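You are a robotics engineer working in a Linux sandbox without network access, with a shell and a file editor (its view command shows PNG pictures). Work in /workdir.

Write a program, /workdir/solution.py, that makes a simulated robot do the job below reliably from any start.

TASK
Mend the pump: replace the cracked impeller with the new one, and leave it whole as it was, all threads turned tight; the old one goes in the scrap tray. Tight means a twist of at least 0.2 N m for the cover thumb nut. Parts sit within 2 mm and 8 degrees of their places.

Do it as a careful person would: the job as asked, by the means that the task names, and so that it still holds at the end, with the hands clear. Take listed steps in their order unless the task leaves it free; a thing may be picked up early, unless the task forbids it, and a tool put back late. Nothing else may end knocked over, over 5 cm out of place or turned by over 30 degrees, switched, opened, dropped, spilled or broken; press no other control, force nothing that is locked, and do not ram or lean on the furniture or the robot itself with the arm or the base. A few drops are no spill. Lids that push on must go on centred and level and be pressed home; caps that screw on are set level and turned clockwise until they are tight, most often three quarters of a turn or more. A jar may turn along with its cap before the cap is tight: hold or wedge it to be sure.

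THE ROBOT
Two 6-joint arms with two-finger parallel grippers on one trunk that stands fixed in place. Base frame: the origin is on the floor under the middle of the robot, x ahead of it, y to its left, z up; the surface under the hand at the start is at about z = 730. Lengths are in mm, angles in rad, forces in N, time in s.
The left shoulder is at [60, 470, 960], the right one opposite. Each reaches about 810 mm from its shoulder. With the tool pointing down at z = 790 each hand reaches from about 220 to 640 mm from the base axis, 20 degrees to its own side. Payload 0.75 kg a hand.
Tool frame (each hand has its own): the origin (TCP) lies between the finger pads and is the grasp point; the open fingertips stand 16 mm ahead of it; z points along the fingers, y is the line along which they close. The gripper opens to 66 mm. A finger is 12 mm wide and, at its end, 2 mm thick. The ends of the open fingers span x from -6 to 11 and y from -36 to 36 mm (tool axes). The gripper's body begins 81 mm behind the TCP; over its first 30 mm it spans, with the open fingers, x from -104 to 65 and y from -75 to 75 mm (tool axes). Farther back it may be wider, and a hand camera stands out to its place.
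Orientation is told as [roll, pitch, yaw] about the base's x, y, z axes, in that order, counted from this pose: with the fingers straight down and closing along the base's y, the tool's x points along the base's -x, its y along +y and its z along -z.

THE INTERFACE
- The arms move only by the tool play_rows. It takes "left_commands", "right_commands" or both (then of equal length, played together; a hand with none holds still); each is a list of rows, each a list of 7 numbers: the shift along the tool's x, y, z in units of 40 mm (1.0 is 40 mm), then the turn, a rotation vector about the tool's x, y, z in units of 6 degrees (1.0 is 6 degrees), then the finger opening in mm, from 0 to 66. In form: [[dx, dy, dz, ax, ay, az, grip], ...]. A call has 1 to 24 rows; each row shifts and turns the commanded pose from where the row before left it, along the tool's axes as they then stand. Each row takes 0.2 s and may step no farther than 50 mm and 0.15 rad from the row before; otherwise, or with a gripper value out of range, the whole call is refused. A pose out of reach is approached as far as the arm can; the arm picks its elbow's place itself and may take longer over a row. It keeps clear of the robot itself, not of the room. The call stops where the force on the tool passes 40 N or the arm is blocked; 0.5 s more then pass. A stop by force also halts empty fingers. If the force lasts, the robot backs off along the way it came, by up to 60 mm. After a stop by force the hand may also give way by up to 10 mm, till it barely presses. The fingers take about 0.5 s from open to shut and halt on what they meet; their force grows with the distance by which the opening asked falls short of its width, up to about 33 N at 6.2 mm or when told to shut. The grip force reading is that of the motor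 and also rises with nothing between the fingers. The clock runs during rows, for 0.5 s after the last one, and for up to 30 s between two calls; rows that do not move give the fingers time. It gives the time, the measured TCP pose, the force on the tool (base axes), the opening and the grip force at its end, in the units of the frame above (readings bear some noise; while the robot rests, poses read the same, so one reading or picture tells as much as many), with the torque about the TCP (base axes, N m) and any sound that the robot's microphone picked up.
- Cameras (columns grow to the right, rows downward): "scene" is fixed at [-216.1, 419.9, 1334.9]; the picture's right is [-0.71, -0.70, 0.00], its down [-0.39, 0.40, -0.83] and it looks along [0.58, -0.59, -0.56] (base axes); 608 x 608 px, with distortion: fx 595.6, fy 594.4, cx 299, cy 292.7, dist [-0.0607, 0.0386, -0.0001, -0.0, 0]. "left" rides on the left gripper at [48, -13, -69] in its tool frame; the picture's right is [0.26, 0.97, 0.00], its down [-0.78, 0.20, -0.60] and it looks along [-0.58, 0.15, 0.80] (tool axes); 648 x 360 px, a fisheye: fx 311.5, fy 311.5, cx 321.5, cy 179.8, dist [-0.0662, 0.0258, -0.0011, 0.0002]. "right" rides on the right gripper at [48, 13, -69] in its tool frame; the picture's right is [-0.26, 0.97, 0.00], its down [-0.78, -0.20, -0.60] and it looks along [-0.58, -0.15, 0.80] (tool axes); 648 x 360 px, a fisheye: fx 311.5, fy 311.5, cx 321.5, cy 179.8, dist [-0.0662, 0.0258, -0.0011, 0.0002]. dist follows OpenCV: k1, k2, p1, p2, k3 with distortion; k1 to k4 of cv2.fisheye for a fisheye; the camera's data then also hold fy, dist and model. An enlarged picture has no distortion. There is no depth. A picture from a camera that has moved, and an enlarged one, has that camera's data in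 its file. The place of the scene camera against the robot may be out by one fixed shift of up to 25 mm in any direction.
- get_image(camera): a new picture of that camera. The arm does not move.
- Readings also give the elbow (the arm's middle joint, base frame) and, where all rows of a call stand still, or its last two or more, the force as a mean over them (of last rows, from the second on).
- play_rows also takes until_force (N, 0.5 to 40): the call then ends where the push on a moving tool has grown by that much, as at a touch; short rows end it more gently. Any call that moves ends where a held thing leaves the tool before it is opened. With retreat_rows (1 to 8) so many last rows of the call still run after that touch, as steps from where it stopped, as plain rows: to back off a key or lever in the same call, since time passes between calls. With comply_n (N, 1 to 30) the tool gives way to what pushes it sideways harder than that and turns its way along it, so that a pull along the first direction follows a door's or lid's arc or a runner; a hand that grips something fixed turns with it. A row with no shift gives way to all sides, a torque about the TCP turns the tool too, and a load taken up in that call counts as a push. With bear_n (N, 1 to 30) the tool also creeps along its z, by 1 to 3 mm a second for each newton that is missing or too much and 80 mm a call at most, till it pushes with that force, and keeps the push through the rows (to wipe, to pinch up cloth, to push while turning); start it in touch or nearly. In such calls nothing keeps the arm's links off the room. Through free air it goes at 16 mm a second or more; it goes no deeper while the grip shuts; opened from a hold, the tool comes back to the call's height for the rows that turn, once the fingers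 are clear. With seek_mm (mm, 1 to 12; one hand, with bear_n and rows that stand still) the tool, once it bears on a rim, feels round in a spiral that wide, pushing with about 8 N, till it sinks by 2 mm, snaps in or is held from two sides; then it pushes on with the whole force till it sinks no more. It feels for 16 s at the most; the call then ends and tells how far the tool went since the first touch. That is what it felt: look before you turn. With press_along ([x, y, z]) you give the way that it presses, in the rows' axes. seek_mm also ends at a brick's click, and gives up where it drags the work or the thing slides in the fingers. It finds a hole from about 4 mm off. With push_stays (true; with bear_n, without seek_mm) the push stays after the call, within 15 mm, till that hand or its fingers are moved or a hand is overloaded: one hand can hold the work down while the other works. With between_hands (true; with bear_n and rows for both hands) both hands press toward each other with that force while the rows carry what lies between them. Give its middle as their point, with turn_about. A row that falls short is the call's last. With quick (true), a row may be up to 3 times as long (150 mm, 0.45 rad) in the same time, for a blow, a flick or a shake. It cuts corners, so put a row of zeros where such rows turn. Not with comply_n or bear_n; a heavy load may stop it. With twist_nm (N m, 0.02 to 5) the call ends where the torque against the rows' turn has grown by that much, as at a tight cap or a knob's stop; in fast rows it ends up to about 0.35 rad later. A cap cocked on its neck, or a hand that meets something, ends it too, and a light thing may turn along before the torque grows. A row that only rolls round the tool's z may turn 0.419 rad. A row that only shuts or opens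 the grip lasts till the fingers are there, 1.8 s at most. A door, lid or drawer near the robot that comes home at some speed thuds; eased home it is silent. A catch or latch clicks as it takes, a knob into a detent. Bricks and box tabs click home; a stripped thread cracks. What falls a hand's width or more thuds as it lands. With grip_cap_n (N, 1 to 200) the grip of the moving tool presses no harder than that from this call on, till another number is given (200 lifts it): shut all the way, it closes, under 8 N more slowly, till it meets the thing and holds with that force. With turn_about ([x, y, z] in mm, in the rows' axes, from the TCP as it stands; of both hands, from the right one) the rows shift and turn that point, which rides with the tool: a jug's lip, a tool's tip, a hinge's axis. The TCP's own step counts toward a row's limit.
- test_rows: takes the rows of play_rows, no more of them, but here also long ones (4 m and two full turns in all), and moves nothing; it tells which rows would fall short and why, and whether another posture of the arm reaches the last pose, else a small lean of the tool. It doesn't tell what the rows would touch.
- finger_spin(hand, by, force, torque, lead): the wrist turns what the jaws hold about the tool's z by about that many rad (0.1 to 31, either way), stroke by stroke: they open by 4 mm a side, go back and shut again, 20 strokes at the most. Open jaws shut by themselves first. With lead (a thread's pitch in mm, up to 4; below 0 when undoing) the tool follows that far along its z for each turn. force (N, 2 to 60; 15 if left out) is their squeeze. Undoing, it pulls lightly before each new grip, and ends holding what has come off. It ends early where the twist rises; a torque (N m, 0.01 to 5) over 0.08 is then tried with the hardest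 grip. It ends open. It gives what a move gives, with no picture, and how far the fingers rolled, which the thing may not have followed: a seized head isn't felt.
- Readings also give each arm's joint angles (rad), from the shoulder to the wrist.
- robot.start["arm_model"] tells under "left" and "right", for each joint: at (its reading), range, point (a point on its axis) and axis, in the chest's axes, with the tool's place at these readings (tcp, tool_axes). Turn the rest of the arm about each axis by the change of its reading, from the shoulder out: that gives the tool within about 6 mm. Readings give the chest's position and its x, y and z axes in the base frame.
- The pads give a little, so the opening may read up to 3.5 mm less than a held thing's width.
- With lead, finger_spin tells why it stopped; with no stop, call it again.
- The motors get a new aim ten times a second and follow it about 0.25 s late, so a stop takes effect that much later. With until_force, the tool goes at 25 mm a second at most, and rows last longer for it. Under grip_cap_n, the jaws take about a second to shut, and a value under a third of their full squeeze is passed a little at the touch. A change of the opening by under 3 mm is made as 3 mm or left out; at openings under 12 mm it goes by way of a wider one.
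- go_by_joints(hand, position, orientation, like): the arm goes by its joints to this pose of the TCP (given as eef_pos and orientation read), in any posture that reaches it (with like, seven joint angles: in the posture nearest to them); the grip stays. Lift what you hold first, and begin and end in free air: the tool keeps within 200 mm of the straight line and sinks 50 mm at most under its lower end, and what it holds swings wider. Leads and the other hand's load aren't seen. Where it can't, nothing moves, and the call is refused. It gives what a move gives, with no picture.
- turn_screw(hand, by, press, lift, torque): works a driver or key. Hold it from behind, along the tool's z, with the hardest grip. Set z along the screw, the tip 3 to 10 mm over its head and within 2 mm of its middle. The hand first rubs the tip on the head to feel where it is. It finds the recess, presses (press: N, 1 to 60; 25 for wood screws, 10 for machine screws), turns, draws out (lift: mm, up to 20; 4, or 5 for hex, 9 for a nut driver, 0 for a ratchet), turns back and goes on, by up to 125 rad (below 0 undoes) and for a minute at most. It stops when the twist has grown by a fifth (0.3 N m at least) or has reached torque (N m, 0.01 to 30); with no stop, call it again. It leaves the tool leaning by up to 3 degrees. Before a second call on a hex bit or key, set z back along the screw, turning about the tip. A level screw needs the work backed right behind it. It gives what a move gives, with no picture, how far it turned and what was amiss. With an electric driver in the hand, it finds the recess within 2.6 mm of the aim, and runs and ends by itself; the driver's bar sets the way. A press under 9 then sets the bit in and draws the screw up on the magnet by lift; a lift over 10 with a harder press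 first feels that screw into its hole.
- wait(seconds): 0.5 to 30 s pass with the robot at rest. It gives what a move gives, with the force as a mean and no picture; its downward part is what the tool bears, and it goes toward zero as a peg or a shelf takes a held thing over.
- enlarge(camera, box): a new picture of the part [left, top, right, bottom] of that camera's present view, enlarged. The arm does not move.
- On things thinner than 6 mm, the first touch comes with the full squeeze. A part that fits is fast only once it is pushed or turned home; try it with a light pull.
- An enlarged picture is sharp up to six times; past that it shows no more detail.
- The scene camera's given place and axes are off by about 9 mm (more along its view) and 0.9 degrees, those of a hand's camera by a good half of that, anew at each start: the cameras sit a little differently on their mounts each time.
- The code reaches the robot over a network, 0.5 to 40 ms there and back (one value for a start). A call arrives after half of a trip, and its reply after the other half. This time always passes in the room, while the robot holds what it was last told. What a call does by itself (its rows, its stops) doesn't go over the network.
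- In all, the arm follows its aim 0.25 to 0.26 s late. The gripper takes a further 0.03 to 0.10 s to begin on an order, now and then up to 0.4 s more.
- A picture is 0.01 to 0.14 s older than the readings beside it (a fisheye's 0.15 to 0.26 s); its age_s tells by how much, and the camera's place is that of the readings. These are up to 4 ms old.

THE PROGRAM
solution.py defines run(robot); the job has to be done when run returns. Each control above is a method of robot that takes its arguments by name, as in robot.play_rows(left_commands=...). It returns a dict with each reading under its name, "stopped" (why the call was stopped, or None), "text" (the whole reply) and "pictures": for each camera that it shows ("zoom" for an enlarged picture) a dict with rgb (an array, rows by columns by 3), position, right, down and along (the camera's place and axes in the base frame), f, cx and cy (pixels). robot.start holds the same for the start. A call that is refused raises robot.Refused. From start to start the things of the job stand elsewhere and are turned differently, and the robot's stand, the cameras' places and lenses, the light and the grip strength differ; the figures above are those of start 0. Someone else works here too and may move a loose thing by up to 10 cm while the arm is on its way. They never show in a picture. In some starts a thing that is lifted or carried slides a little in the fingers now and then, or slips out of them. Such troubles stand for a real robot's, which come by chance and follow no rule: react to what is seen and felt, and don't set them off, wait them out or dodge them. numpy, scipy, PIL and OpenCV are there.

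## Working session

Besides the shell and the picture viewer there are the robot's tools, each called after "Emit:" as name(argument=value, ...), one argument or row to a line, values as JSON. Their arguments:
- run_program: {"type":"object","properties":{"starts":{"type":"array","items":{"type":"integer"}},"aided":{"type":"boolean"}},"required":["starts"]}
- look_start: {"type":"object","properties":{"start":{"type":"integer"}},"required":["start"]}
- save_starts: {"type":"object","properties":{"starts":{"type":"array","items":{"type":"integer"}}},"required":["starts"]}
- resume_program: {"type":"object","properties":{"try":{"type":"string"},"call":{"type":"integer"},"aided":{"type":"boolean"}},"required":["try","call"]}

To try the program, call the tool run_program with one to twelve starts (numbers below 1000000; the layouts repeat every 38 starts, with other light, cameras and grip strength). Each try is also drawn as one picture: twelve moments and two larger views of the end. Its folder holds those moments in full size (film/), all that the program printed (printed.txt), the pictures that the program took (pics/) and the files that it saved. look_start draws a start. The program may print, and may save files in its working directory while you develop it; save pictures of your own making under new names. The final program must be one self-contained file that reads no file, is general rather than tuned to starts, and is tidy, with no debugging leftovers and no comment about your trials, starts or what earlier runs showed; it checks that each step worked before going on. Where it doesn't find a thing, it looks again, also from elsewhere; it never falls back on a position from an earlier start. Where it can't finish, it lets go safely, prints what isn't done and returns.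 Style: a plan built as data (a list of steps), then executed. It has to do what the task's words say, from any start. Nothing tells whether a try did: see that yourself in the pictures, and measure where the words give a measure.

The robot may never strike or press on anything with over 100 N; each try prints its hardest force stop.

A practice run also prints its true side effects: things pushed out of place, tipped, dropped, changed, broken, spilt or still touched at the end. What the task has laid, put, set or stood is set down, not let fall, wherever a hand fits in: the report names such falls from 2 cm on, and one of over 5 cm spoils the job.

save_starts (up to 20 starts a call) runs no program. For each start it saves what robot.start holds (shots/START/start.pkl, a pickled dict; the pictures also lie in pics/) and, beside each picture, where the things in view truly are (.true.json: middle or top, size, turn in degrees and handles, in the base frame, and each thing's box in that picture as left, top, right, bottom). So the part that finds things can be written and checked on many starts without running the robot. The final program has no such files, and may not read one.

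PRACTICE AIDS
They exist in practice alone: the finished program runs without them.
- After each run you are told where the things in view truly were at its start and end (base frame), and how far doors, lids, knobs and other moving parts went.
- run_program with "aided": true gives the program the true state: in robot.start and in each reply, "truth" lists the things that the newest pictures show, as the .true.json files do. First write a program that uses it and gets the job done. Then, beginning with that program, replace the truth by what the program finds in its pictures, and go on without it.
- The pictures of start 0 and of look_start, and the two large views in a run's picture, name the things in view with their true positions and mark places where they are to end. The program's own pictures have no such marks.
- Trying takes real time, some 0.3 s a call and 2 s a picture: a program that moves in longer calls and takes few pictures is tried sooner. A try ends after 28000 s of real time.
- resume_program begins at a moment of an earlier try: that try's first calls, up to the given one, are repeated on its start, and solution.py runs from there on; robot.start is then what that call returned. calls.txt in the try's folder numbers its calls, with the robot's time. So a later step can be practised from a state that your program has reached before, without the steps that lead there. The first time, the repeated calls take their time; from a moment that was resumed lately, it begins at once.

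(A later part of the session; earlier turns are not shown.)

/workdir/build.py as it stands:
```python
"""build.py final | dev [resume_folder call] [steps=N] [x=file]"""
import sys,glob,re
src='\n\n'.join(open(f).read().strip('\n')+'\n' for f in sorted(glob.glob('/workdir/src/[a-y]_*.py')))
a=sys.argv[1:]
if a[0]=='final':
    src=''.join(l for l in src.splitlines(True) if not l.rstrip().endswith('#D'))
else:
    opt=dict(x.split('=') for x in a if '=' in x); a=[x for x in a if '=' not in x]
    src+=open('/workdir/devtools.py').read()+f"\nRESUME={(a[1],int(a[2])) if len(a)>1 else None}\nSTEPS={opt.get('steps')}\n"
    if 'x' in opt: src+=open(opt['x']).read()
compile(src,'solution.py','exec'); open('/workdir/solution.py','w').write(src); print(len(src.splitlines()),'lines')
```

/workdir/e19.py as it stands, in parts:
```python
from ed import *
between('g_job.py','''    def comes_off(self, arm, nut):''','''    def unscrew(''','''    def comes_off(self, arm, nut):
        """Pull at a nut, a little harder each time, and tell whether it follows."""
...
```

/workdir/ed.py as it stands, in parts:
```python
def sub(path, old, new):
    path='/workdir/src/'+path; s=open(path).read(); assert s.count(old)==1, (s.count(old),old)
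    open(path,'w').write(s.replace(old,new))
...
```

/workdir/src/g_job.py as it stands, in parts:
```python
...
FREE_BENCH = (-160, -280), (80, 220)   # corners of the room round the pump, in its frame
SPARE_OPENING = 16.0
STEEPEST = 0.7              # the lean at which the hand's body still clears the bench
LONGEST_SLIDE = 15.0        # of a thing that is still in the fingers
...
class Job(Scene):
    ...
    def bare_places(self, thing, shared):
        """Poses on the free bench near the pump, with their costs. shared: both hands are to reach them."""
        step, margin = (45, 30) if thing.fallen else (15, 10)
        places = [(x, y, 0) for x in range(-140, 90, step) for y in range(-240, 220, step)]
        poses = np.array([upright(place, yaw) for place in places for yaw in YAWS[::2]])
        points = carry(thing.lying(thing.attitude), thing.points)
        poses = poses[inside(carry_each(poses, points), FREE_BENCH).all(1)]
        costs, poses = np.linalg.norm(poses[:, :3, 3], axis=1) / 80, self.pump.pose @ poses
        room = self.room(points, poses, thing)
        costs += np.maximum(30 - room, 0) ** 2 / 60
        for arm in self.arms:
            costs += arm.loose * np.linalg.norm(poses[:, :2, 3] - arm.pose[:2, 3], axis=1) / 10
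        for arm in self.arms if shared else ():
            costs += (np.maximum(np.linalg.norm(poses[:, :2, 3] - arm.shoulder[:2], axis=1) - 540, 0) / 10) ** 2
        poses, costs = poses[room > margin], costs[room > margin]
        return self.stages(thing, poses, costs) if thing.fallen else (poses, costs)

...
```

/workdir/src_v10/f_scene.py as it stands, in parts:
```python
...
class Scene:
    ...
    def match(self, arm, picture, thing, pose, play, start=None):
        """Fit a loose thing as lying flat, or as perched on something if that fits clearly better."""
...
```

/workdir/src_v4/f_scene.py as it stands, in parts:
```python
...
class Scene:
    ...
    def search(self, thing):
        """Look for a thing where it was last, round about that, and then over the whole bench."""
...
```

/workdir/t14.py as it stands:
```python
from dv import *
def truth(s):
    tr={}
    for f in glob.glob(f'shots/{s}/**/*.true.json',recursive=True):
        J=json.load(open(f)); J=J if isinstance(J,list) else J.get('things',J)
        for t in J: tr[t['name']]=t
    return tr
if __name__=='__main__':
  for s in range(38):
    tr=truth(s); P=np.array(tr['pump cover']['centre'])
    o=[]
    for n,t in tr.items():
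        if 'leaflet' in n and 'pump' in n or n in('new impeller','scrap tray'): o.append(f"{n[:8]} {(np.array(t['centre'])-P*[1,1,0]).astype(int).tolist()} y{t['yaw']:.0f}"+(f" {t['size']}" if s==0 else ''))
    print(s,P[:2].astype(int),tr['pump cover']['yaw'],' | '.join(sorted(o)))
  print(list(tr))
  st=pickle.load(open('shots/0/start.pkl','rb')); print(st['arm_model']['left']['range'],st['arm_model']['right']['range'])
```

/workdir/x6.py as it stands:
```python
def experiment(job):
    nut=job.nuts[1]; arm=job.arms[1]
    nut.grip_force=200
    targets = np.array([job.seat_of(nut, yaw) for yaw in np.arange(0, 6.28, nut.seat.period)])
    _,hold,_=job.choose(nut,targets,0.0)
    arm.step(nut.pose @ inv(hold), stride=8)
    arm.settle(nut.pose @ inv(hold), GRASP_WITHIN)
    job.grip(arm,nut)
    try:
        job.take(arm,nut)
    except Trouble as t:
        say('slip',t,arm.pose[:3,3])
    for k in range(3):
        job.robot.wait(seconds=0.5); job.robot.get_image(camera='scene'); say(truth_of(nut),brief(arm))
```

```bash
cd /workdir; cat runs/041_start18/dev.txt | cut -c1-200; sed -i 's/nut.grip_force=200/nut.grip_force=8/' x6.py; python build.py dev 039_start18 388 x=x6.py
```

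```text
[388 0s] choose right thumb nut 10.52 ('right', '(447.2,-59.8,815.0 y-150.0 t0.0)', 'leans', array([0.12, 0.12]))
[392 587s]    settled 3 [0.46 0.64 0.61] [ 0.54 -0.3   0.27]
[393 589s] grip right thumb nut F=[0.8, 1.8, 0.2] M=[-0.26, 0.03, 0.01] open=24.8 ff=33.2 lag=[ 2. -5. -1.  3.  2. -6.]
[395 593s] STOP stopped in row 7 (right hand): the held thing left the tool; the commanded pose is now the measured one
[395 593s] slip stopped in row 7 (right hand): the held thing left the tool; the commanded pose is now the measured one [319.95 -56.07 849.42]
[397 594s]  F=[0.6, 1.4, 0.9] M=[-0.21, 0.05, 0.01] open=0.0 ff=26.0 lag=[-0. -0.  0.  0. -0. -0.]
[399 595s]  F=[0.6, 1.4, 0.9] M=[-0.21, 0.05, 0.01] open=0.0 ff=26.0 lag=[-0. -0.  0.  0. -0. -0.]
[401 596s]  F=[0.6, 1.4, 0.9] M=[-0.21, 0.05, 0.01] open=0.0 ff=26.0 lag=[-0. -0.  0.  0. -0. -0.]
[401 596s] DONE experiment cpu 1.45
1812 lines
```

Emit:
resume_program(
  try="039_start18",
  call=388,
)

```text
start 18: the program ran to its end; ended at 598 s after 15 calls; force stops 0; side effects: pump nut1 is still touched; picture: runs/042_start18/film.png
truly, at the start (base frame, mm): new impeller middle [454.0, -130.0, 752.0], turned 149.0 degrees; pump cover middle [450.0, -5.0, 821.0], turned -90.0 degrees; cover thumb nut middle [450.0, 49.0, 822.0], turned -90.0 degrees; cover thumb nut middle [450.0, -59.0, 822.0], turned -90.0 degrees; pump scrap top [454.0, 130.0, 734.0], turned 88.0 degrees; scrap tray middle [454.0, 130.0, 741.0], turned 88.0 degrees
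truly, at the end (base frame, mm): pump cover middle [451.0, -4.0, 821.0], turned -90.0 degrees; cover thumb nut middle [450.0, 49.0, 822.0], turned 77.0 degrees; cover thumb nut middle [325.0, -53.0, 850.0], turned 163.0 degrees; cracked impeller middle [454.0, 127.0, 756.0], turned -92.0 degrees; pump scrap top [454.0, 130.0, 734.0], turned 88.0 degrees; scrap tray middle [454.0, 130.0, 741.0], turned 88.0 degrees; leaflet middle [773.0, -76.0, 856.0], turned -84.0 degrees
The pump is mended.
```

```bash
cd /workdir; cat runs/042_start18/dev.txt | cut -c1-200
```

```text
[388 0s] choose right thumb nut 10.52 ('right', '(447.2,-59.8,815.0 y-150.0 t0.0)', 'leans', array([0.12, 0.12]))
[391 586s]    settled 2 [ 0.35 -0.04  0.61] [ 0.21 -0.14 -0.04]
[393 590s] grip right thumb nut F=[-0.4, -0.7, 0.4] M=[-0.15, 0.16, -0.02] open=25.6 ff=5.9 lag=[ 1. -4. -5.  5.  4. -7.]
[397 595s] r hold right thumb nut 0.87/123 waist [ 1.1  0.  11.2] change [-0.1  0.2  0.1] (320.3,-56.0,841.5 y-150.2 t2.0)  open 25.6
[397 595s] r pump OK 0.88/225 arm [ 0.2  0.2 -0.4 -0.1 -0.1  0.1]  
[399 596s]  F=[-0.4, -0.3, -5.6] M=[0.18, -0.13, -0.01] open=25.6 ff=6.6 lag=[  0. -24. -21.   6.  12.  -9.]
[401 597s]  F=[-0.4, -0.3, -5.6] M=[0.18, -0.13, -0.01] open=25.6 ff=6.6 lag=[  0. -24. -21.   6.  12.  -9.]
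[403 598s]  F=[-0.4, -0.3, -5.6] M=[0.18, -0.13, -0.01] open=25.6 ff=6.6 lag=[  0. -24. -21.   6.  12.  -9.]
[403 598s] DONE experiment cpu 1.03
```

```bash
cd /workdir; for d in runs/02[1-9]* runs/03[0-9]*; do if grep -qE "left the tool|slipped out" $d/dev.txt 2>/dev/null; then echo "== $d: $(grep DONE $d/dev.txt | tail -1 | cut -c1-60)"; grep -E -B3 "TROUBLE.*(left the tool|slipped out)" $d/dev.txt | grep -vE "STOP|settled" | cut -c1-170; fi; done | head -90; ls -d runs/02[1-9]* runs/03[0-9]* | wc -l
```

```text
== runs/025_start1: [133 262s] DONE unscrew the right thumb nut cpu 30.72
[127 252s] stroke 6.24 0.01 T(450,-59,828 y42 t1) F=[1.9, 2.3, -0.2] M=[0.09, -0.18, 0.0] open=24.3 ff=32.7 lag=[  1. -12.  14.  -2.  -3. -12.]
[128 254s] pull 6.88 T(448,-61,835 y42 t2) F=[-2.9, -2.1, -4.4] M=[0.16, -0.16, -0.03] open=24.3 ff=32.6 lag=[  1. -42.  11.  -0.  -8.  -2.]
[129 256s] TROUBLE unscrew the right thumb nut stopped in row 7 (right hand): the held thing left the tool; the commanded pose is now the measured one
== runs/026_start17: [464 739s] DONE set the left thumb nut on its stud cpu 50.6
[638 1033s] grip left thumb nut F=[-4.9, -4.0, 5.5] M=[-0.13, 0.13, 0.2] open=22.9 ff=32.6 lag=[ -5. -14.  -3.  -6. -20.  13.]
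[639 1035s] TROUBLE screw the left thumb nut tight stopped in row 3 (right hand): the held thing left the tool; the commanded pose is now the measured one
== runs/026_start6: [560 859s] DONE move the hands clear cpu 62.09
[133 256s] grip right thumb nut F=[9.0, -9.0, 4.7] M=[0.08, 0.13, -0.01] open=24.5 ff=33.2 lag=[  0. -15.  11.   5.  -9.   1.]
[134 259s] TROUBLE unscrew the right thumb nut stopped in row 13 (left hand): the held thing left the tool; the commanded pose is now the measured one
--
[533 823s] screw -0.37 0.32 T(450,41,822 y-165 t0) F=[3.3, -7.9, -1.1] M=[0.09, 0.01, 0.32] open=24.0 ff=32.6 lag=[ -4. -10.  13.  -9.   3. -32.]
[534 824s] screw -0.39 -0.02 T(450,41,822 y-165 t0) F=[8.5, -13.6, 6.4] M=[0.17, 0.21, -0.03] open=22.4 ff=32.9 lag=[ -6.  -8.   8. -12.   3. -13.]
[535 825s] TROUBLE screw the right thumb nut tight stopped in row 1 (left hand): the held thing left the tool; the commanded pose is now the measured one
[537 828s] TROUBLE screw the right thumb nut tight stopped in row 1 (left hand): the held thing left the tool; the commanded pose is now the measured one
== runs/027_start58: [254 471s] DONE unscrew the right thumb nut cpu 28.94
[254 471s] DONE unscrew the right thumb nut cpu 28.94
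[254 471s] choose right thumb nut 5.95 ('left', array([373.76, 191.1 , 730.  ]))
[255 475s] TROUBLE lay the right thumb nut aside stopped in row 11 (left hand): the held thing left the tool; the commanded pose is now the measured one
== runs/031_start46: [860 1478s] DONE move the hands clear cpu 169.45
[449 760s] l pump OK 0.84/183 arm [-0.2  0.  -0.4 -0.1 -0.2  0.1]  
[449 760s] choose cover 4.61 ('left', '(500.8,94.7,810.0 y-0.0 t0.0)', 'leans', array([0.14, 0.14]))
[451 765s] TROUBLE fit the cover stopped in row 8 (left hand): the held thing left the tool; the commanded pose is now the measured one
== runs/037_start30: [17 33s] DONE find the pump, the new impeller and the scrap 
[67 133s] l pump OK 0.89/228 arm [0.  0.2 0.4 0.1 0.2 0. ]  
[67 133s] choose left thumb nut 10.54 ('left', '(270.2,-42.9,730.0 y-120.0 t0.0)', 'leans', array([0.02, 0.02]))
[68 138s] TROUBLE unscrew the left thumb nut and lay it aside stopped in row 13 (left hand): the held thing left the tool; the commanded pose is now the measured one
== runs/038_start30: [478 750s] DONE screw the left thumb nut on tight cpu 27.18
[506 799s] grip right thumb nut F=[0.4, 2.1, 0.2] M=[-0.15, 0.14, 0.05] open=24.5 ff=32.7 lag=[ 0. -5.  4. -4. -5.  6.]
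[508 803s] TROUBLE screw the right thumb nut on tight stopped in row 8 (right hand): the held thing left the tool; the commanded pose is now the measured one
--
[556 877s] grip right thumb nut F=[-0.9, -1.1, -0.1] M=[-0.04, -0.04, 0.03] open=24.5 ff=32.7 lag=[-1. -5.  5. -1. -5. -4.]
[558 881s] TROUBLE screw the right thumb nut on tight stopped in row 8 (right hand): the held thing left the tool; the commanded pose is now the measured one
== runs/039_start18: [380 570s] DONE screw the left thumb nut on tight cpu 21.57
[391 586s] grip right thumb nut F=[-1.6, -2.8, -0.1] M=[-0.01, -0.04, 0.04] open=24.8 ff=32.6 lag=[ 1. -5. -6.  1.  3.  0.]
[393 590s] TROUBLE screw the right thumb nut on tight stopped in row 7 (right hand): the held thing left the tool; the commanded pose is now the measured one
== runs/039_start32: [573 842s] DONE move the hands clear cpu 39.12
[141 252s] r hold right thumb nut 0.90/126 waist [-0.2 -0.2  9.4] change [-0.2 -0.6  0.5] (396.9,-56.4,842.3 y-0.6 t0.7)  open 24.5
[141 252s] r pump OK 0.90/233 arm [-0.2  0.2  0.1 -0.2 -0.1 -0.2]  
[141 252s] choose right thumb nut 1.69 ('right', '(287.0,-78.4,730.0 y-150.0 t0.0)', 'leans', array([0.01, 0.01]))
[146 261s] TROUBLE unscrew the right thumb nut and lay it aside the right thumb nut has slipped out of the fingers
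[149 265s] TROUBLE unscrew the right thumb nut and lay it aside stopped in row 1 (right hand): the held thing left the tool; the commanded pose is now the measured one
--
[196 330s] grip cover F=[-4.8, -7.4, -0.4] M=[0.22, -0.1, -0.01] open=29.1 ff=32.9 lag=[ 1. -6.  1. -4. -4. -0.]
[198 334s] TROUBLE lay the cover aside stopped in row 4 (right hand): the held thing left the tool; the commanded pose is now the measured one
61
```

```bash
cd /workdir; for d in runs/025_start1 runs/026_start6 runs/027_start58 runs/03[2-5]_start40 runs/037_start30 runs/038_start30 runs/039_start32; do echo "== $d"; grep -E "TROUBLE|DROPPED|spot (left|right) thumb nut.* OK|resight (left|right) thumb nut OK|hold (left|right) thumb" $d/dev.txt | awk '/TROUBLE|DROPPED/{print prev; print; n=3; next} n>0{print; n--} {prev=$0}' | sed -E 's/arm \[[^]]*\]//; s/change \[[^]]*\]//' | cut -c1-150 | head -16; done
```

```text
== runs/025_start1
[77 158s] l resight left thumb nut OK 0.76/157  (306.6,22.4,730.0 y179.7 t0.0) T(310,39,737 y-141 t0)
[129 256s] TROUBLE unscrew the right thumb nut stopped in row 7 (right hand): the held thing left the tool; the commanded pose is now the measured one
[137 270s] r spot right thumb nut [306.  22.] OK 0.90/60  (306.5,21.9,730.0 y-0.2 t0.0) T(388,-179,737 y133 t180)
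[143 282s] r spot right thumb nut [308.  20.] OK 0.82/63  (307.9,20.4,730.0 y-0.1 t0.0) T(388,-179,737 y133 t180)
[149 291s] r spot right thumb nut [ 386. -198.] OK 0.67/61  (385.1,-197.3,730.0 y-0.0 t0.0) T(388,-179,737 y133 t180)
[153 297s] r resight right thumb nut OK 0.61/155  (383.9,-196.1,730.0 y-0.0 t0.0) T(388,-179,737 y133 t180)
[156 300s] TROUBLE lay the right thumb nut aside the right thumb nut is not where it was
[162 310s] r spot right thumb nut [ 384. -198.] OK 0.68/99  (384.5,-197.7,730.0 y-0.6 t0.0) T(388,-179,737 y133 t180)
[166 316s] r resight right thumb nut OK 0.59/155  (384.3,-197.0,730.0 y-0.6 t0.0) T(388,-179,737 y133 t180)
[166 316s] r resight right thumb nut OK 0.59/155  (384.3,-197.0,730.0 y-0.6 t0.0) T(388,-179,737 y133 t180)
[169 318s] TROUBLE lay the right thumb nut aside the right thumb nut is not where it was
[175 328s] r spot right thumb nut [ 384. -198.] OK 0.71/98  (384.5,-198.0,730.0 y-1.0 t0.0) T(388,-179,737 y133 t180)
[179 334s] r resight right thumb nut OK 0.67/155  (383.8,-197.1,730.0 y-1.0 t0.0) T(388,-179,737 y133 t180)
[179 334s] r resight right thumb nut OK 0.67/155  (383.8,-197.1,730.0 y-1.0 t0.0) T(388,-179,737 y133 t180)
[182 336s] TROUBLE lay the right thumb nut aside the right thumb nut is not where it was
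[189 347s] r spot right thumb nut [ 384. -198.] OK 0.67/99  (384.4,-198.0,730.0 y-1.4 t0.0) T(388,-179,737 y133 t180)
== runs/026_start6
[75 150s] l resight left thumb nut OK 0.67/155  (312.3,122.7,730.0 y179.7 t0.0) T(314,123,737 y-141 t0)
[134 259s] TROUBLE unscrew the right thumb nut stopped in row 13 (left hand): the held thing left the tool; the commanded pose is now the measured one
[157 295s] l hold right thumb nut 0.74/160 waist [ 1.6  0.  11.1]  (441.6,48.4,841.4 y-0.1 t2.3) T(442,50,848 y15 t3) open 24.7
[163 306s] l hold right thumb nut 0.74/159 waist [ 1.5 -0.1 11. ]  (310.3,48.1,756.5 y179.6 t0.7) T(310,49,763 y-165 t1) open 24.7
[169 314s] l resight right thumb nut OK 0.76/158  (308.5,52.1,730.0 y-179.9 t0.0) T(310,53,737 y-165 t0)
[337 547s] l resight left thumb nut OK 0.93/156  (312.1,122.5,730.0 y179.7 t0.0) T(314,123,737 y-141 t0)
[340 550s] TROUBLE set the left thumb nut on its stud the left thumb nut is not where it was
[346 559s] l spot left thumb nut [312. 122.] OK 0.95/97  (312.1,122.3,730.0 y179.6 t0.0) T(314,123,737 y-141 t0)
[346 559s] l spot left thumb nut [308.  52.] OK 0.93/86  (308.2,52.3,730.0 y179.6 t0.0) T(314,123,737 y-141 t0)
[350 564s] l resight left thumb nut OK 0.90/154  (312.0,122.6,730.0 y179.6 t0.0) T(314,123,737 y-141 t0)
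[458 714s] l hold right thumb nut 0.81/165 waist [1.  0.1 9.7]  (449.8,39.4,838.9 y-149.9 t0.2) T(450,40,846 y-135 t1) open 24.8
[535 825s] TROUBLE screw the right thumb nut tight stopped in row 1 (left hand): the held thing left the tool; the commanded pose is now the measured 
[458 714s] l hold right thumb nut 0.81/165 waist [1.  0.1 9.7]  (449.8,39.4,838.9 y-149.9 t0.2) T(450,40,846 y-135 t1) open 24.8
[537 828s] TROUBLE screw the right thumb nut tight stopped in row 1 (left hand): the held thing left the tool; the commanded pose is now the measured 
== runs/027_start58
[79 158s] l resight left thumb nut OK 0.75/157  (359.8,132.6,730.0 y179.9 t0.0) T(363,126,737 y-140 t0)
[231 439s] TROUBLE unscrew the right thumb nut stopped in row 13 (left hand): the force on the tool passed its limit at 40 N (the readings are from af
[254 471s] l hold right thumb nut 0.94/126 waist [-7.5 -0.  14.1]  (502.4,48.4,850.1 y0.3 t1.6) T(504,43,857 y134 t1) open 21.4
[254 471s] l hold right thumb nut 0.94/126 waist [-7.5 -0.  14.1]  (502.4,48.4,850.1 y0.3 t1.6) T(504,43,857 y134 t1) open 21.4
[255 475s] TROUBLE lay the right thumb nut aside stopped in row 11 (left hand): the held thing left the tool; the commanded pose is now the measured o
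[261 483s] l spot right thumb nut [360. 132.] OK 0.98/61  (360.2,131.7,730.0 y-60.1 t0.0) T(363,126,737 y-140 t0)
[264 488s] l spot right thumb nut [360. 132.] OK 1.11/59  (360.0,131.7,730.0 y-60.1 t0.0) T(363,126,737 y-140 t0)
[267 495s] l spot right thumb nut [360. 132.] OK 0.80/68  (360.3,131.8,730.0 y-60.1 t0.0) T(363,126,737 y-140 t0)
[284 525s] l spot right thumb nut [360. 132.] OK 1.00/70  (360.0,132.1,730.0 y-59.7 t0.0) T(363,126,737 y-140 t0)
[294 543s] TROUBLE lay the right thumb nut aside the right thumb nut can't be found
[300 555s] l spot right thumb nut [360. 132.] OK 0.97/68  (360.0,131.7,730.0 y-59.6 t0.0) T(363,126,737 y-140 t0)
[303 560s] l spot right thumb nut [360. 132.] OK 1.00/70  (359.9,131.8,730.0 y-59.9 t0.0) T(363,126,737 y-140 t0)
[306 567s] l spot right thumb nut [360. 132.] OK 0.83/69  (360.0,132.0,730.0 y-60.2 t0.0) T(363,126,737 y-140 t0)
[323 596s] l spot right thumb nut [360. 132.] OK 0.98/70  (359.8,132.2,730.0 y-60.3 t0.0) T(363,126,737 y-140 t0)
[333 613s] TROUBLE lay the right thumb nut aside the right thumb nut can't be found
[339 626s] l spot right thumb nut [360. 132.] OK 0.92/62  (360.1,131.6,730.0 y-59.9 t0.0) T(363,126,737 y-140 t0)
== runs/032_start40
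[89 170s] l hold left thumb nut 0.91/132 g0.0 waist [ 2.1  0.1 11. ]  (290.3,80.5,847.0 y-179.3 t0.6) T(294,85,853 y-135 t0) open 24.8
[96 184s] DROPPED left thumb nut (284.0,-16.3,845.0 y43.1 t21.3)
[101 194s] r spot left thumb nut [328. -16. 730.] OK 0.76/75 g0.0  (328.7,-15.7,730.0 y43.3 t0.0) T(331,-11,741 y-8 t161)
[101 194s] r spot left thumb nut [328. -16. 744.] OK 0.90/108 g0.0  (327.0,-16.2,747.1 y42.1 t164.8) T(331,-11,741 y-8 t161)
[104 206s] r spot left thumb nut [327. -16. 730.] OK 0.66/107 g0.0  (328.3,-15.5,730.0 y42.6 t0.0) T(331,-11,741 y-8 t161)
[179 344s] r hold left thumb nut 0.76/132 g0.0 waist [ 0.4 -0.1 11.6]  (415.7,-220.7,847.8 y152.0 t0.5) T(417,-215,854 y61 t1) open 24.8
[185 356s] DROPPED left thumb nut (304.3,61.1,845.0 y-179.8 t7.2)
[189 364s] l spot left thumb nut [206.  20. 730.] OK 0.67/90 g0.0  (206.1,22.3,744.4 y-178.9 t14.9) T(208,26,737 y-46 t180)
[189 364s] l spot left thumb nut [206.  20. 744.] OK 0.75/93 g0.0  (205.1,20.5,744.0 y-179.7 t180.0) T(208,26,737 y-46 t180)
[192 376s] l spot left thumb nut [205.  20. 744.] OK 0.87/141 g0.0  (204.1,21.2,746.0 y179.8 t171.8) T(208,26,737 y-46 t180)
[260 510s] r hold left thumb nut 0.81/131 g0.0 waist [-0.2 -0.1 12.1]  (435.1,-162.2,841.7 y90.0 t1.4) T(437,-156,849 y115 t1) open 24.5
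[267 522s] DROPPED left thumb nut (284.8,48.3,845.0 y75.0 t8.8)
[271 529s] l spot left thumb nut [382. -54. 815.] OK 0.92/61 g0.0  (397.8,-64.0,815.0 y74.7 t0.0) T(400,-59,822 y0 t0)
[271 529s] l spot left thumb nut [428. 226. 743.] OK 0.67/63 g0.0  (423.5,222.0,741.5 y-58.5 t88.5) T(400,-59,822 y0 t0)
[271 529s] l spot left thumb nut [416. 142. 743.] OK 0.77/61 g0.0  (408.0,149.3,757.7 y-148.0 t119.3) T(400,-59,822 y0 t0)
[280 562s] l spot left thumb nut [429. 200. 743.] OK 0.74/81 g0.0  (438.5,198.7,743.5 y122.7 t94.3) T(400,-59,822 y0 t0)
== runs/033_start40
[91 173s] l hold left thumb nut 0.88/133 waist [ 1.7  0.1 10.5]  (288.8,81.2,847.1 y179.9 t0.7) T(292,86,853 y-135 t0) open 24.8
[98 187s] DROPPED left thumb nut (284.0,-16.3,845.0 y43.1 t21.3)
[103 197s] r spot left thumb nut [332. -20. 730.] OK 0.81/77  (331.9,-19.2,730.0 y43.5 t0.0) T(335,-15,739 y-127 t13)
[103 197s] r spot left thumb nut [332. -20. 744.] OK 0.70/113  (331.1,-19.5,746.2 y42.7 t166.5) T(335,-15,739 y-127 t13)
[106 208s] r spot left thumb nut [331. -19. 730.] OK 0.87/107  (331.5,-19.1,730.0 y42.7 t0.0) T(335,-15,739 y-127 t13)
[151 284s] l hold left thumb nut 0.81/125 waist [ 1.2 -0.  11.7]  (286.6,-17.4,838.3 y59.5 t1.9) T(289,-12,845 y-111 t2) open 24.5
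[158 295s] DROPPED left thumb nut (304.3,61.1,845.0 y59.8 t7.2)
[161 299s] l spot left thumb nut [382. -54. 815.] OK 0.91/66  (395.8,-61.5,817.2 y59.7 t1.8) T(400,-59,822 y0 t0)
[161 299s] l spot left thumb nut [397. -64. 828.] OK 0.60/64  (397.7,-64.5,827.7 y122.6 t91.9) T(400,-59,822 y0 t0)
[198 435s] l spot left thumb nut [198. 243. 743.] OK 0.63/112  (204.1,243.7,761.7 y-89.7 t93.3) T(400,-59,822 y0 t0)
[215 489s] l resight left thumb nut OK 0.59/146  (390.2,198.1,761.3 y-55.6 t94.0) T(400,-59,822 y0 t0)
[219 501s] TROUBLE lay aside the left thumb nut isn't between the fingers
[227 512s] l spot left thumb nut [394. 159. 743.] OK 0.58/59  (399.7,155.1,742.2 y34.4 t83.6) T(400,-59,822 y0 t0)
[230 521s] l spot left thumb nut [401. 182. 743.] OK 0.66/88  (405.4,176.4,742.9 y124.0 t90.0) T(400,-59,822 y0 t0)
[233 530s] l spot left thumb nut [377. 167. 743.] OK 0.64/86  (382.2,161.1,742.9 y123.4 t94.3) T(400,-59,822 y0 t0)
[256 601s] l spot left thumb nut [384. 255. 743.] OK 0.80/93  (377.0,254.0,752.1 y-89.5 t82.7) T(400,-59,822 y0 t0)
== runs/034_start40

[159 297s] DROPPED cover (388.1,-8.4,831.7 y-0.0 t3.3)

[241 465s] DROPPED cover (308.7,-14.2,845.0 y-135.1 t5.1)

[300 562s] DROPPED cover (286.3,-31.8,845.0 y180.0 t2.6)

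[350 636s] DROPPED cover (378.3,-17.5,841.7 y165.0 t2.5)

[368 675s] TROUBLE lay aside the cover isn't between the fingers

[390 716s] TROUBLE lay aside the cover isn't between the fingers

[435 846s] TROUBLE lay aside the cover can't be found

[457 892s] TROUBLE lay aside the cover isn't between the fingers
== runs/035_start40

[189 336s] DROPPED cracked impeller (397.8,-5.1,840.6 y44.8 t8.1)

[246 758s] TROUBLE scrap the cracked impeller can't be found

[305 1196s] TROUBLE scrap the cracked impeller can't be found

[363 1627s] TROUBLE scrap the cracked impeller can't be found

[421 2060s] TROUBLE scrap the cracked impeller can't be found

[482 2522s] TROUBLE scrap the cracked impeller can't be found

[543 2976s] TROUBLE scrap the cracked impeller can't be found

[595 3368s] TROUBLE scrap the cracked impeller can't be found
== runs/037_start30
[67 133s] l hold left thumb nut 0.81/128 waist [-0.2  0.3  9.5]  (351.2,99.6,852.1 y0.4 t0.2)  open 24.8
[68 138s] TROUBLE unscrew the left thumb nut and lay it aside stopped in row 13 (left hand): the held thing left the tool; the commanded pose is now t
[75 150s] r spot left thumb nut [255.  41. 730.] OK 0.88/72  (254.3,40.4,730.0 y-85.2 t0.0) 
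[75 150s] r spot left thumb nut [255.  46. 743.] OK 0.68/69  (256.3,49.0,741.9 y-102.9 t81.0) 
[75 150s] r spot left thumb nut [255.  41. 744.] OK 0.63/91  (254.4,42.3,744.0 y-84.6 t180.0) 
[79 160s] l spot left thumb nut [268.  30. 744.] OK 0.77/136  (254.1,40.7,745.0 y-84.2 t171.4) 
[79 160s] TROUBLE unscrew the left thumb nut and lay it aside the left thumb nut lies where no hand can take it
[84 172s] l spot left thumb nut [255.  41. 730.] OK 0.90/78  (254.0,41.2,730.0 y-85.3 t0.0) 
[84 172s] l spot left thumb nut [339.  -7. 828.] OK 0.63/62  (351.6,-10.6,829.5 y128.6 t91.9) 
[84 172s] l spot left thumb nut [255.  41. 744.] OK 0.65/99  (254.8,40.1,744.0 y-85.4 t180.0) 
[87 178s] l spot left thumb nut [268.  31. 744.] OK 0.75/137  (254.1,40.6,745.1 y-84.5 t169.7) 
[87 178s] TROUBLE unscrew the left thumb nut and lay it aside the left thumb nut lies where no hand can take it
[92 190s] l spot left thumb nut [255.  41. 730.] OK 0.90/78  (254.1,41.0,730.0 y-84.9 t0.0) 
[92 190s] l spot left thumb nut [237.  39. 730.] OK 0.90/78  (254.1,41.0,730.0 y-84.9 t0.0) 
[92 190s] l spot left thumb nut [255.  41. 744.] OK 0.64/101  (254.8,39.9,744.0 y-85.0 t180.0) 
[107 229s] l spot left thumb nut [248.  57. 744.] OK 0.76/135  (254.2,40.4,743.6 y-84.4 t170.6) 
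== runs/038_start30
[344 548s] r resight left thumb nut OK 0.79/127  (408.3,-101.0,730.0 y-60.0 t0.0) 
[349 555s] TROUBLE screw the left thumb nut on tight the left thumb nut isn't between the fingers
[357 567s] r spot left thumb nut [ 397. -106.  743.] OK 0.87/72  (398.4,-105.0,742.9 y-29.7 t90.0) 
[357 567s] r spot left thumb nut [304. -10. 743.] OK 0.58/58  (301.7,-12.6,742.9 y-46.5 t90.0) 
[357 567s] r spot left thumb nut [284.  67. 743.] OK 0.61/63  (285.1,49.1,756.7 y0.8 t100.8) 
[409 642s] l hold left thumb nut 0.93/122 waist [-0.3  0.1 11.9]  (348.9,100.2,842.6 y-149.3 t0.7)  open 24.8
[484 762s] TROUBLE screw the right thumb nut on tight the right thumb nut is not where it was
[490 773s] r spot right thumb nut [379. -49. 730.] OK 0.85/63  (380.0,-49.7,730.0 y-120.1 t0.0) 
[490 773s] r spot right thumb nut [379. -49. 744.] OK 0.62/79  (381.8,-47.7,744.0 y-120.3 t180.0) 
[493 780s] r spot right thumb nut [380. -50. 730.] OK 0.92/96  (379.7,-49.3,730.0 y-119.3 t0.0) 
[500 791s] r resight right thumb nut OK 0.79/132  (380.0,-50.4,730.0 y-118.9 t0.0) 
[508 803s] TROUBLE screw the right thumb nut on tight stopped in row 8 (right hand): the held thing left the tool; the commanded pose is now the measu
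[514 812s] r spot right thumb nut [327. -77. 730.] OK 1.00/67  (327.5,-77.7,730.0 y-119.5 t0.0) 
[514 812s] r spot right thumb nut [311. -71. 730.] OK 1.00/67  (327.5,-77.7,730.0 y-119.5 t0.0) 
[514 812s] r spot right thumb nut [327. -77. 744.] OK 0.73/91  (327.7,-77.1,744.0 y-119.4 t180.0) 
[552 869s] r spot right thumb nut [ 308. -106.  743.] OK 0.60/75  (305.2,-96.2,742.9 y52.3 t90.0) 
== runs/039_start32
[141 252s] r hold right thumb nut 0.90/126 waist [-0.2 -0.2  9.4]  (396.9,-56.4,842.3 y-0.6 t0.7)  open 24.5
[146 261s] TROUBLE unscrew the right thumb nut and lay it aside the right thumb nut has slipped out of the fingers
[141 252s] r hold right thumb nut 0.90/126 waist [-0.2 -0.2  9.4]  (396.9,-56.4,842.3 y-0.6 t0.7)  open 24.5
[149 265s] TROUBLE unscrew the right thumb nut and lay it aside stopped in row 1 (right hand): the held thing left the tool; the commanded pose is now
[155 274s] r spot right thumb nut [287. -79. 730.] OK 0.94/78  (287.6,-78.7,730.0 y-150.4 t0.0) 
[155 274s] r spot right thumb nut [287. -79. 744.] OK 0.72/101  (288.2,-78.0,744.0 y-150.4 t180.0) 
[158 281s] r spot right thumb nut [288. -79. 730.] OK 0.97/101  (287.0,-78.7,730.0 y-150.7 t0.0) 
[184 316s] r resight right thumb nut OK 0.82/131  (286.6,-34.7,730.0 y-149.6 t0.0) 
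[198 334s] TROUBLE lay the cover aside stopped in row 4 (right hand): the held thing left the tool; the commanded pose is now the measured one
[354 530s] l resight left thumb nut OK 0.91/128  (287.3,83.3,730.0 y179.3 t0.0) 
[357 533s] l resight left thumb nut OK 0.87/130  (288.0,83.1,730.0 y179.4 t0.0) 
[367 545s] l hold left thumb nut 0.89/125 waist [ 3.5 -0.1 10.1]  (286.5,86.4,842.1 y179.4 t1.1)  open 24.7
```

```bash
cd /workdir; cat sim.py | head -120; (time python sim.py v > sim_all.txt 2>&1); grep -E "choose (left|right) thumb nut.*730.0" sim_all.txt | cut -c1-150 | head -20
```

```text
# kinematic dry run of the plan on the saved layouts
from t14 import *
LOG=[]
def say(*a):
    if a[0] in('choose','TROUBLE'): LOG.append(' '.join(f'{x:.1f}' if isinstance(x,float) else str(x) for x in a))
import dv; dv.say=say
for n in('report','report_hold','truth_of','brief','dev_done'): setattr(dv,n,lambda *a:'')
dv.pose_text=lambda P:str(P[:3,3].round())+' t%.2f'%tilt_of(P)
class Fake:
    Refused=KeyError
    def __init__(s,st): s.start=st; s.r={k:v for k,v in st.items() if k!='pictures'}; s.t=0; s.c={}; s.smax=0; s.gmin=(99,'')
    def wait(s,seconds): s.t+=seconds; return s.r
    def play_rows(s,left_commands=None,right_commands=None,**o):
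        a=s.job.arms[left_commands is None]; rows=left_commands or right_commands; n=a.name; s.t+=.5+.2*len(rows)
        for r in rows: assert np.linalg.norm(r[:3])*40<=50 and (np.linalg.norm(r[3:6])*6<=8.59 or np.linalg.norm(r[:5])<1e-5 and abs(r[5])*6<24),r
        j=a.joints; C=s.c.get(n,a.reading)
        for r in rows: C=C@nudge(np.array(r[:6])*spread(40,6)); j=a.solve(C,j)
        s.c[n]=C; j=np.clip(a.joints,j-LAGS[1],j-LAGS[0]); P=a.forward(j)[0]; s.smax=max(s.smax,a.stretch(P)); assert abs(j[5])<3 and abs(j[3])<3,j
        s.r=dict(s.r,stopped=None,text=''); s.r[n+'_eef_pos']=P[:3,3]; s.r[n+'_orientation']=Rotation.from_matrix(P[:3,:3]@FINGERS_DOWN).as_euler('xyz'); s.r[n+'_joint angles']=np.insert(j,2,0)
        near=min([t for t in s.job.things if t.width and not(t in(s.job.old,s.job.new) and t.seated and s.job.cover.seated)],key=lambda t:np.linalg.norm(carry(t.pose,UP*t.attitude.waist)-carry(P,PAD_MIDDLE)))
        s.r[n+'_finger_force']=30; t=a.held or near; s.r[n+'_opening']=max(rows[-1][6],t.width-1); s.r[n+'_moment']=[0,0,.35 if t.undone<.4 and 'nut' in t.name and s.job.new.seated else 0]
        if P[2,3]<800:
            pts=carry(P,hand_points(s.r[n+'_opening'])); s.gmin=min(s.gmin,*[(round(float(gap(pts,o.pose,o.bulk)),1),t.name,o.name) for o in s.job.things if o is not t and not s.job.holder(o)],(round(float(gap(pts,*PLATFORM)),1),t.name,'platform'))
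        return s.r
def look(self,arm):
    arm.robot.t+=.5
    if arm.held: arm.held.pose=arm.pose@arm.hold
    p=type('P',(),dict(has_pump=True,has_load=True))(); return p
Scene.look=look; Scene.resight=lambda s,a,t:look(s,a); Job.check_seated=lambda *a:0.0; Scene.has_left=lambda *a:False
for s in map(int,sys.argv[2:]) if len(sys.argv)>2 else range(38):
    tr=truth(s); R=Fake(pickle.load(open(f'shots/{s}/start.pkl','rb'))); job=R.job=Job(R); LOG.clear(); t0=time.time()
    job.put_at(job.pump,upright((*tr['pump cover']['centre'][:2],730))); job.put_at(job.new,tpose(tr['new impeller'])); job.put_at(job.tray,tpose(tr['scrap tray']))
    plan=make_plan(job)[1:]
    for a in job.arms: job.calibrate(a)
    while plan and attempt(job,*plan[0]): LOG.append(f'DONE {plan.pop(0)[0]} {R.t:.0f}')
    print(s,job.pump.pose[:2,3],'left',len(plan),f't={R.t:.0f} smax={R.smax:.0f} gap={R.gmin} cpu={time.time()-t0:.0f}',[job.turning(n)[1] for n in job.nuts],'choices',sum(l.startswith('choose') for l in LOG),'inf',[l.split(' inf')[0][7:] for l in LOG if ' inf' in l],flush=True)
    if sys.argv[1]=='v': print('\n'.join(LOG))
real	2m23.808s
user	2m20.461s
sys	0m3.450s
```

```bash
cd /workdir; cat > places.py <<'EOF'
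import sys,re
cur=None;rows=[]
for l in open(sys.argv[1]):
    if re.match(r'^\d+ \[',l):
        cur=[l.split(' left')[0],{},l]; rows.append(cur)
    m=re.match(r'choose (left thumb nut|right thumb nut|cover) (\S+) \(\'(\w+)\', \'\[\s*(\S+?)\.\s+(\S+?)\.\s+730',l)
    if m: cur[1].setdefault(m[1],[]).append((m[3][0],int(m[4]),int(m[5])))
for a,b,l in rows:
    print(a,re.search(r'left \d+ t=\d+',l)[0],*[sorted(set(v),key=v.index) for v in b.values()])
EOF
python places.py sim_all.txt
```

```text
0 [350.  45.] left 0 t=533 [('l', 270, -60)] [('r', 375, -90)] [('r', 360, -165)]
1 [450.  -5.] left 0 t=529 [('l', 325, 10)] [('r', 445, -140)] [('r', 370, -170)]
2 [400.  -5.] left 0 t=531 [('l', 290, 85)] [('r', 290, -80)] [('r', 395, -170)]
3 [450.  -5.] left 0 t=530 [('l', 325, 10)] [('r', 460, -200)] [('l', 340, 115)]
4 [450.  -5.] left 0 t=529 [('l', 325, 10)] [('r', 325, -50)] [('r', 355, -155)]
5 [450.  -5.] left 0 t=530 [('l', 325, 10)] [('r', 325, -50)] [('r', 490, -200)]
6 [450.  95.] left 0 t=553 [('l', 325, 140)] [('l', 310, 50)] [('l', 355, -25)]
7 [ 450. -105.] left 0 t=539 [('r', 310, -60)] [('r', 400, -240)] [('r', 475, -270)]
8 [500.  95.] left 0 t=868 [('l', 375, 125)] [('l', 420, 200)] [('l', 405, 275)]
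9 [450.  -5.] left 0 t=529 [('l', 325, 10)] [('r', 325, -50)] [('r', 490, -170)]
10 [350.  45.] left 0 t=542 [('l', 285, 195)] [('r', 285, -90)] [('l', 240, 135)]
11 [400.  45.] left 0 t=532 [('l', 290, 135)] [('r', 395, -195)] [('l', 395, 195)]
12 [350. 145.] left 0 t=527 [('l', 270, 40)] [('l', 390, 25)] [('l', 240, 205)]
13 [350.  45.] left 0 t=543 [('l', 270, -60)] [('r', 315, -135)] [('l', 240, 105)]
14 [400.  95.] left 0 t=515 [('l', 290, 5)] [('l', 335, 230)] [('l', 305, -70)]
15 [400.  45.] left 0 t=529 [('l', 455, 210)] [('r', 290, -30)] [('r', 410, -120)]
16 [450.  95.] left 0 t=552 [('l', 325, 140)] [('l', 310, 50)] [('l', 340, -25)]
17 [450. -55.] left 0 t=856 [('r', 340, -70)] [('r', 325, -130)] [('r', 385, -220)]
18 [450.  -5.] left 0 t=530 [('l', 325, 10)] [('r', 325, -50)] [('r', 355, -155)]
19 [350.  45.] left 0 t=538 [('l', 270, 135)] [('r', 375, -90)] [('l', 240, -45)]
20 [500.  95.] left 0 t=834 [('l', 375, 125)] [('l', 375, 200)] [('l', 390, -55)]
21 [400.  95.] left 0 t=522 [('l', 290, 170)] [('l', 305, 230)] [('l', 335, -40)]
22 [450.  95.] left 0 t=549 [('l', 325, 140)] [('l', 310, 50)] [('l', 445, 245)]
23 [350.  95.] left 0 t=534 [('l', 285, -40)] [('l', 270, 290)] [('l', 240, 200)]
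24 [400. -55.] left 0 t=515 [('r', 380, -205)] [('r', 305, -175)] [('r', 440, -265)]
25 [350.  45.] left 0 t=532 [('l', 270, -60)] [('r', 375, -90)] [('r', 315, -150)]
26 [400.  45.] left 0 t=527 [('l', 290, 135)] [('r', 290, -30)] [('r', 380, -120)]
27 [450.  95.] left 0 t=514 [('l', 325, 140)] [('l', 310, 50)] [('l', 340, 245)]
28 [400.  95.] left 0 t=549 [('l', 290, 170)] [('l', 290, 5)] [('l', 290, 245)]
29 [450. 145.] left 0 t=549 [('l', 325, 175)] [('l', 340, 55)] [('l', 340, -35)]
30 [350.  45.] left 0 t=529 [('l', 270, -60)] [('r', 375, -90)] [('r', 390, -165)]
31 [400. 145.] left 0 t=515 [('l', 290, 40)] [('l', 290, 235)] [('l', 290, 115)]
32 [400.  -5.] left 0 t=528 [('l', 290, 85)] [('r', 290, -80)] [('r', 395, -170)]
33 [350.  45.] left 0 t=539 [('l', 270, -60)] [('r', 375, -90)] [('r', 270, -150)]
34 [450.  -5.] left 0 t=530 [('l', 325, 55)] [('r', 385, -125)] [('r', 460, -170)]
35 [350.  95.] left 0 t=532 [('l', 270, -10)] [('l', 270, 290)] [('l', 240, 170)]
36 [350.  45.] left 0 t=531 [('l', 270, 240)] [('r', 375, -90)] [('r', 300, -120)]
37 [400.  -5.] left 0 t=533 [('l', 290, 85)] [('r', 365, -140)] [('r', 440, -170)]
```

```bash
cd /workdir; cat > e20.py <<'EOF'
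from ed import *
sub('g_job.py','''        costs += np.maximum(30 - room, 0) ** 2 / 60
''','''        costs += np.maximum(30 - room, 0) ** 2 / 60 + np.maximum(MID_BENCH - poses[:, 0, 3], 0) ** 2 / 1000
''')
sub('g_job.py','''SPARE_OPENING = 16.0
''','''MID_BENCH = 380.0           # loose parts are best kept this far out, well away from the bench's near edge
SPARE_OPENING = 16.0
''')
EOF
python e20.py; python build.py dev; (python sim.py v $(seq 0 18) > o1.txt 2>&1 & python sim.py v $(seq 19 37) > o2.txt 2>&1; wait); cat o1.txt o2.txt > sim_all.txt; python places.py sim_all.txt; grep -c TROUBLE sim_all.txt; grep -E "^[0-9]+ \[" sim_all.txt | cut -c1-200 | awk '{print}' | sed -E 's/cpu=.*choices/choices/' | sort -t'(' -k2 -n | head -8
```

```text
1799 lines
0 [350.  45.] left 0 t=533 [('l', 270, -60)] [('r', 375, -90)] [('r', 360, -165)]
1 [450.  -5.] left 0 t=529 [('l', 325, 10)] [('r', 445, -140)] [('r', 370, -170)]
2 [400.  -5.] left 0 t=529 [('l', 320, 190)] [('r', 425, -155)] [('r', 365, -215)]
3 [450.  -5.] left 0 t=530 [('l', 430, 145)] [('r', 460, -200)] [('l', 355, 130)]
4 [450.  -5.] left 0 t=531 [('l', 340, 85)] [('r', 385, -155)] [('r', 460, -245)]
5 [450.  -5.] left 0 t=532 [('l', 340, 85)] [('r', 505, -170)] [('r', 430, -245)]
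6 [450.  95.] left 0 t=554 [('l', 340, 185)] [('l', 340, 5)] [('l', 355, -70)]
7 [ 450. -105.] left 0 t=538 [('r', 415, -255)] [('r', 490, -240)] [('r', 445, -330)]
8 [500.  95.] left 0 t=868 [('l', 375, 125)] [('l', 420, 200)] [('l', 405, 275)]
9 [450.  -5.] left 0 t=530 [('l', 370, 115)] [('r', 505, -170)] [('r', 370, -215)]
10 [350.  45.] left 0 t=528 [('l', 285, 195)] [('r', 375, -180)] [('r', 300, -165)]
11 [400.  45.] left 0 t=529 [('l', 380, 195)] [('r', 395, -195)] [('l', 305, 180)]
12 [350. 145.] left 0 t=525 [('l', 405, 25)] [('l', 360, 40)] [('l', 390, -65)]
13 [350.  45.] left 0 t=530 [('l', 270, -60)] [('r', 375, -180)] [('r', 300, -150)]
14 [400.  95.] left 0 t=518 [('l', 350, 260)] [('l', 320, 215)] [('l', 320, -40)]
15 [400.  45.] left 0 t=529 [('l', 455, 210)] [('r', 410, -90)] [('r', 440, -165)]
16 [450.  95.] left 0 t=552 [('l', 340, 185)] [('l', 340, 5)] [('l', 340, -70)]
17 [450. -55.] left 0 t=863 [('r', 400, -175)] [('r', 370, -220)] [('r', 400, -295)]
18 [450.  -5.] left 0 t=532 [('l', 355, 160)] [('r', 370, -125)] [('r', 460, -230)]
19 [350.  45.] left 0 t=528 [('l', 270, 135)] [('r', 375, -90)] [('r', 390, -165)]
20 [500.  95.] left 0 t=834 [('l', 375, 125)] [('l', 375, 200)] [('l', 390, -55)]
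21 [400.  95.] left 0 t=523 [('l', 335, 215)] [('l', 320, 290)] [('l', 335, -40)]
22 [450.  95.] left 0 t=548 [('l', 400, 230)] [('l', 475, 230)] [('l', 340, 185)]
23 [350.  95.] left 0 t=537 [('l', 330, -10)] [('l', 285, -40)] [('r', 390, -70)]
24 [400. -55.] left 0 t=519 [('r', 380, -205)] [('r', 455, -205)] [('r', 410, -280)]
25 [350.  45.] left 0 t=533 [('l', 270, -60)] [('r', 375, -90)] [('r', 360, -180)]
26 [400.  45.] left 0 t=528 [('l', 290, 135)] [('r', 410, -90)] [('l', 290, -45)]
27 [450.  95.] left 0 t=513 [('l', 355, 200)] [('l', 370, 290)] [('l', 340, 5)]
28 [400.  95.] left 0 t=548 [('l', 320, 200)] [('l', 320, 290)] [('l', 320, -40)]
29 [450. 145.] left 0 t=551 [('l', 370, 25)] [('l', 340, 235)] [('l', 340, 100)]
30 [350.  45.] left 0 t=529 [('l', 270, -60)] [('r', 375, -90)] [('r', 390, -165)]
31 [400. 145.] left 0 t=518 [('l', 335, 25)] [('l', 395, 25)] [('l', 290, 190)]
32 [400.  -5.] left 0 t=529 [('l', 320, 115)] [('r', 410, -155)] [('r', 410, -245)]
33 [350.  45.] left 0 t=545 [('l', 270, -60)] [('r', 375, -90)] [('r', 285, -135)]
34 [450.  -5.] left 0 t=528 [('l', 340, 85)] [('r', 385, -125)] [('r', 460, -170)]
35 [350.  95.] left 0 t=541 [('l', 345, -10)] [('l', 270, -25)] [('r', 360, -145)]
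36 [350.  45.] left 0 t=532 [('l', 270, 240)] [('r', 375, -90)] [('r', 360, -180)]
37 [400.  -5.] left 0 t=529 [('l', 290, 85)] [('r', 425, -155)] [('r', 365, -215)]
0
12 [350. 145.] left 0 t=525 smax=590 gap=(4.2, 'right thumb nut', 'cover') choices 15 inf []
35 [350.  95.] left 0 t=541 smax=590 gap=(5.7, 'left thumb nut', 'cover') choices 15 inf []
23 [350.  95.] left 0 t=537 smax=590 gap=(7.9, 'left thumb nut', 'right thumb nut') choices 15 inf []
0 [350.  45.] left 0 t=533 smax=590 gap=(10.2, 'left thumb nut', 'platform') choices 15 inf []
13 [350.  45.] left 0 t=530 smax=590 gap=(10.2, 'left thumb nut', 'platform') choices 15 inf []
25 [350.  45.] left 0 t=533 smax=590 gap=(10.2, 'left thumb nut', 'platform') choices 15 inf []
30 [350.  45.] left 0 t=529 smax=590 gap=(10.2, 'left thumb nut', 'platform') choices 15 inf []
33 [350.  45.] left 0 t=545 smax=590 gap=(10.2, 'left thumb nut', 'platform') choices 15 inf []
```

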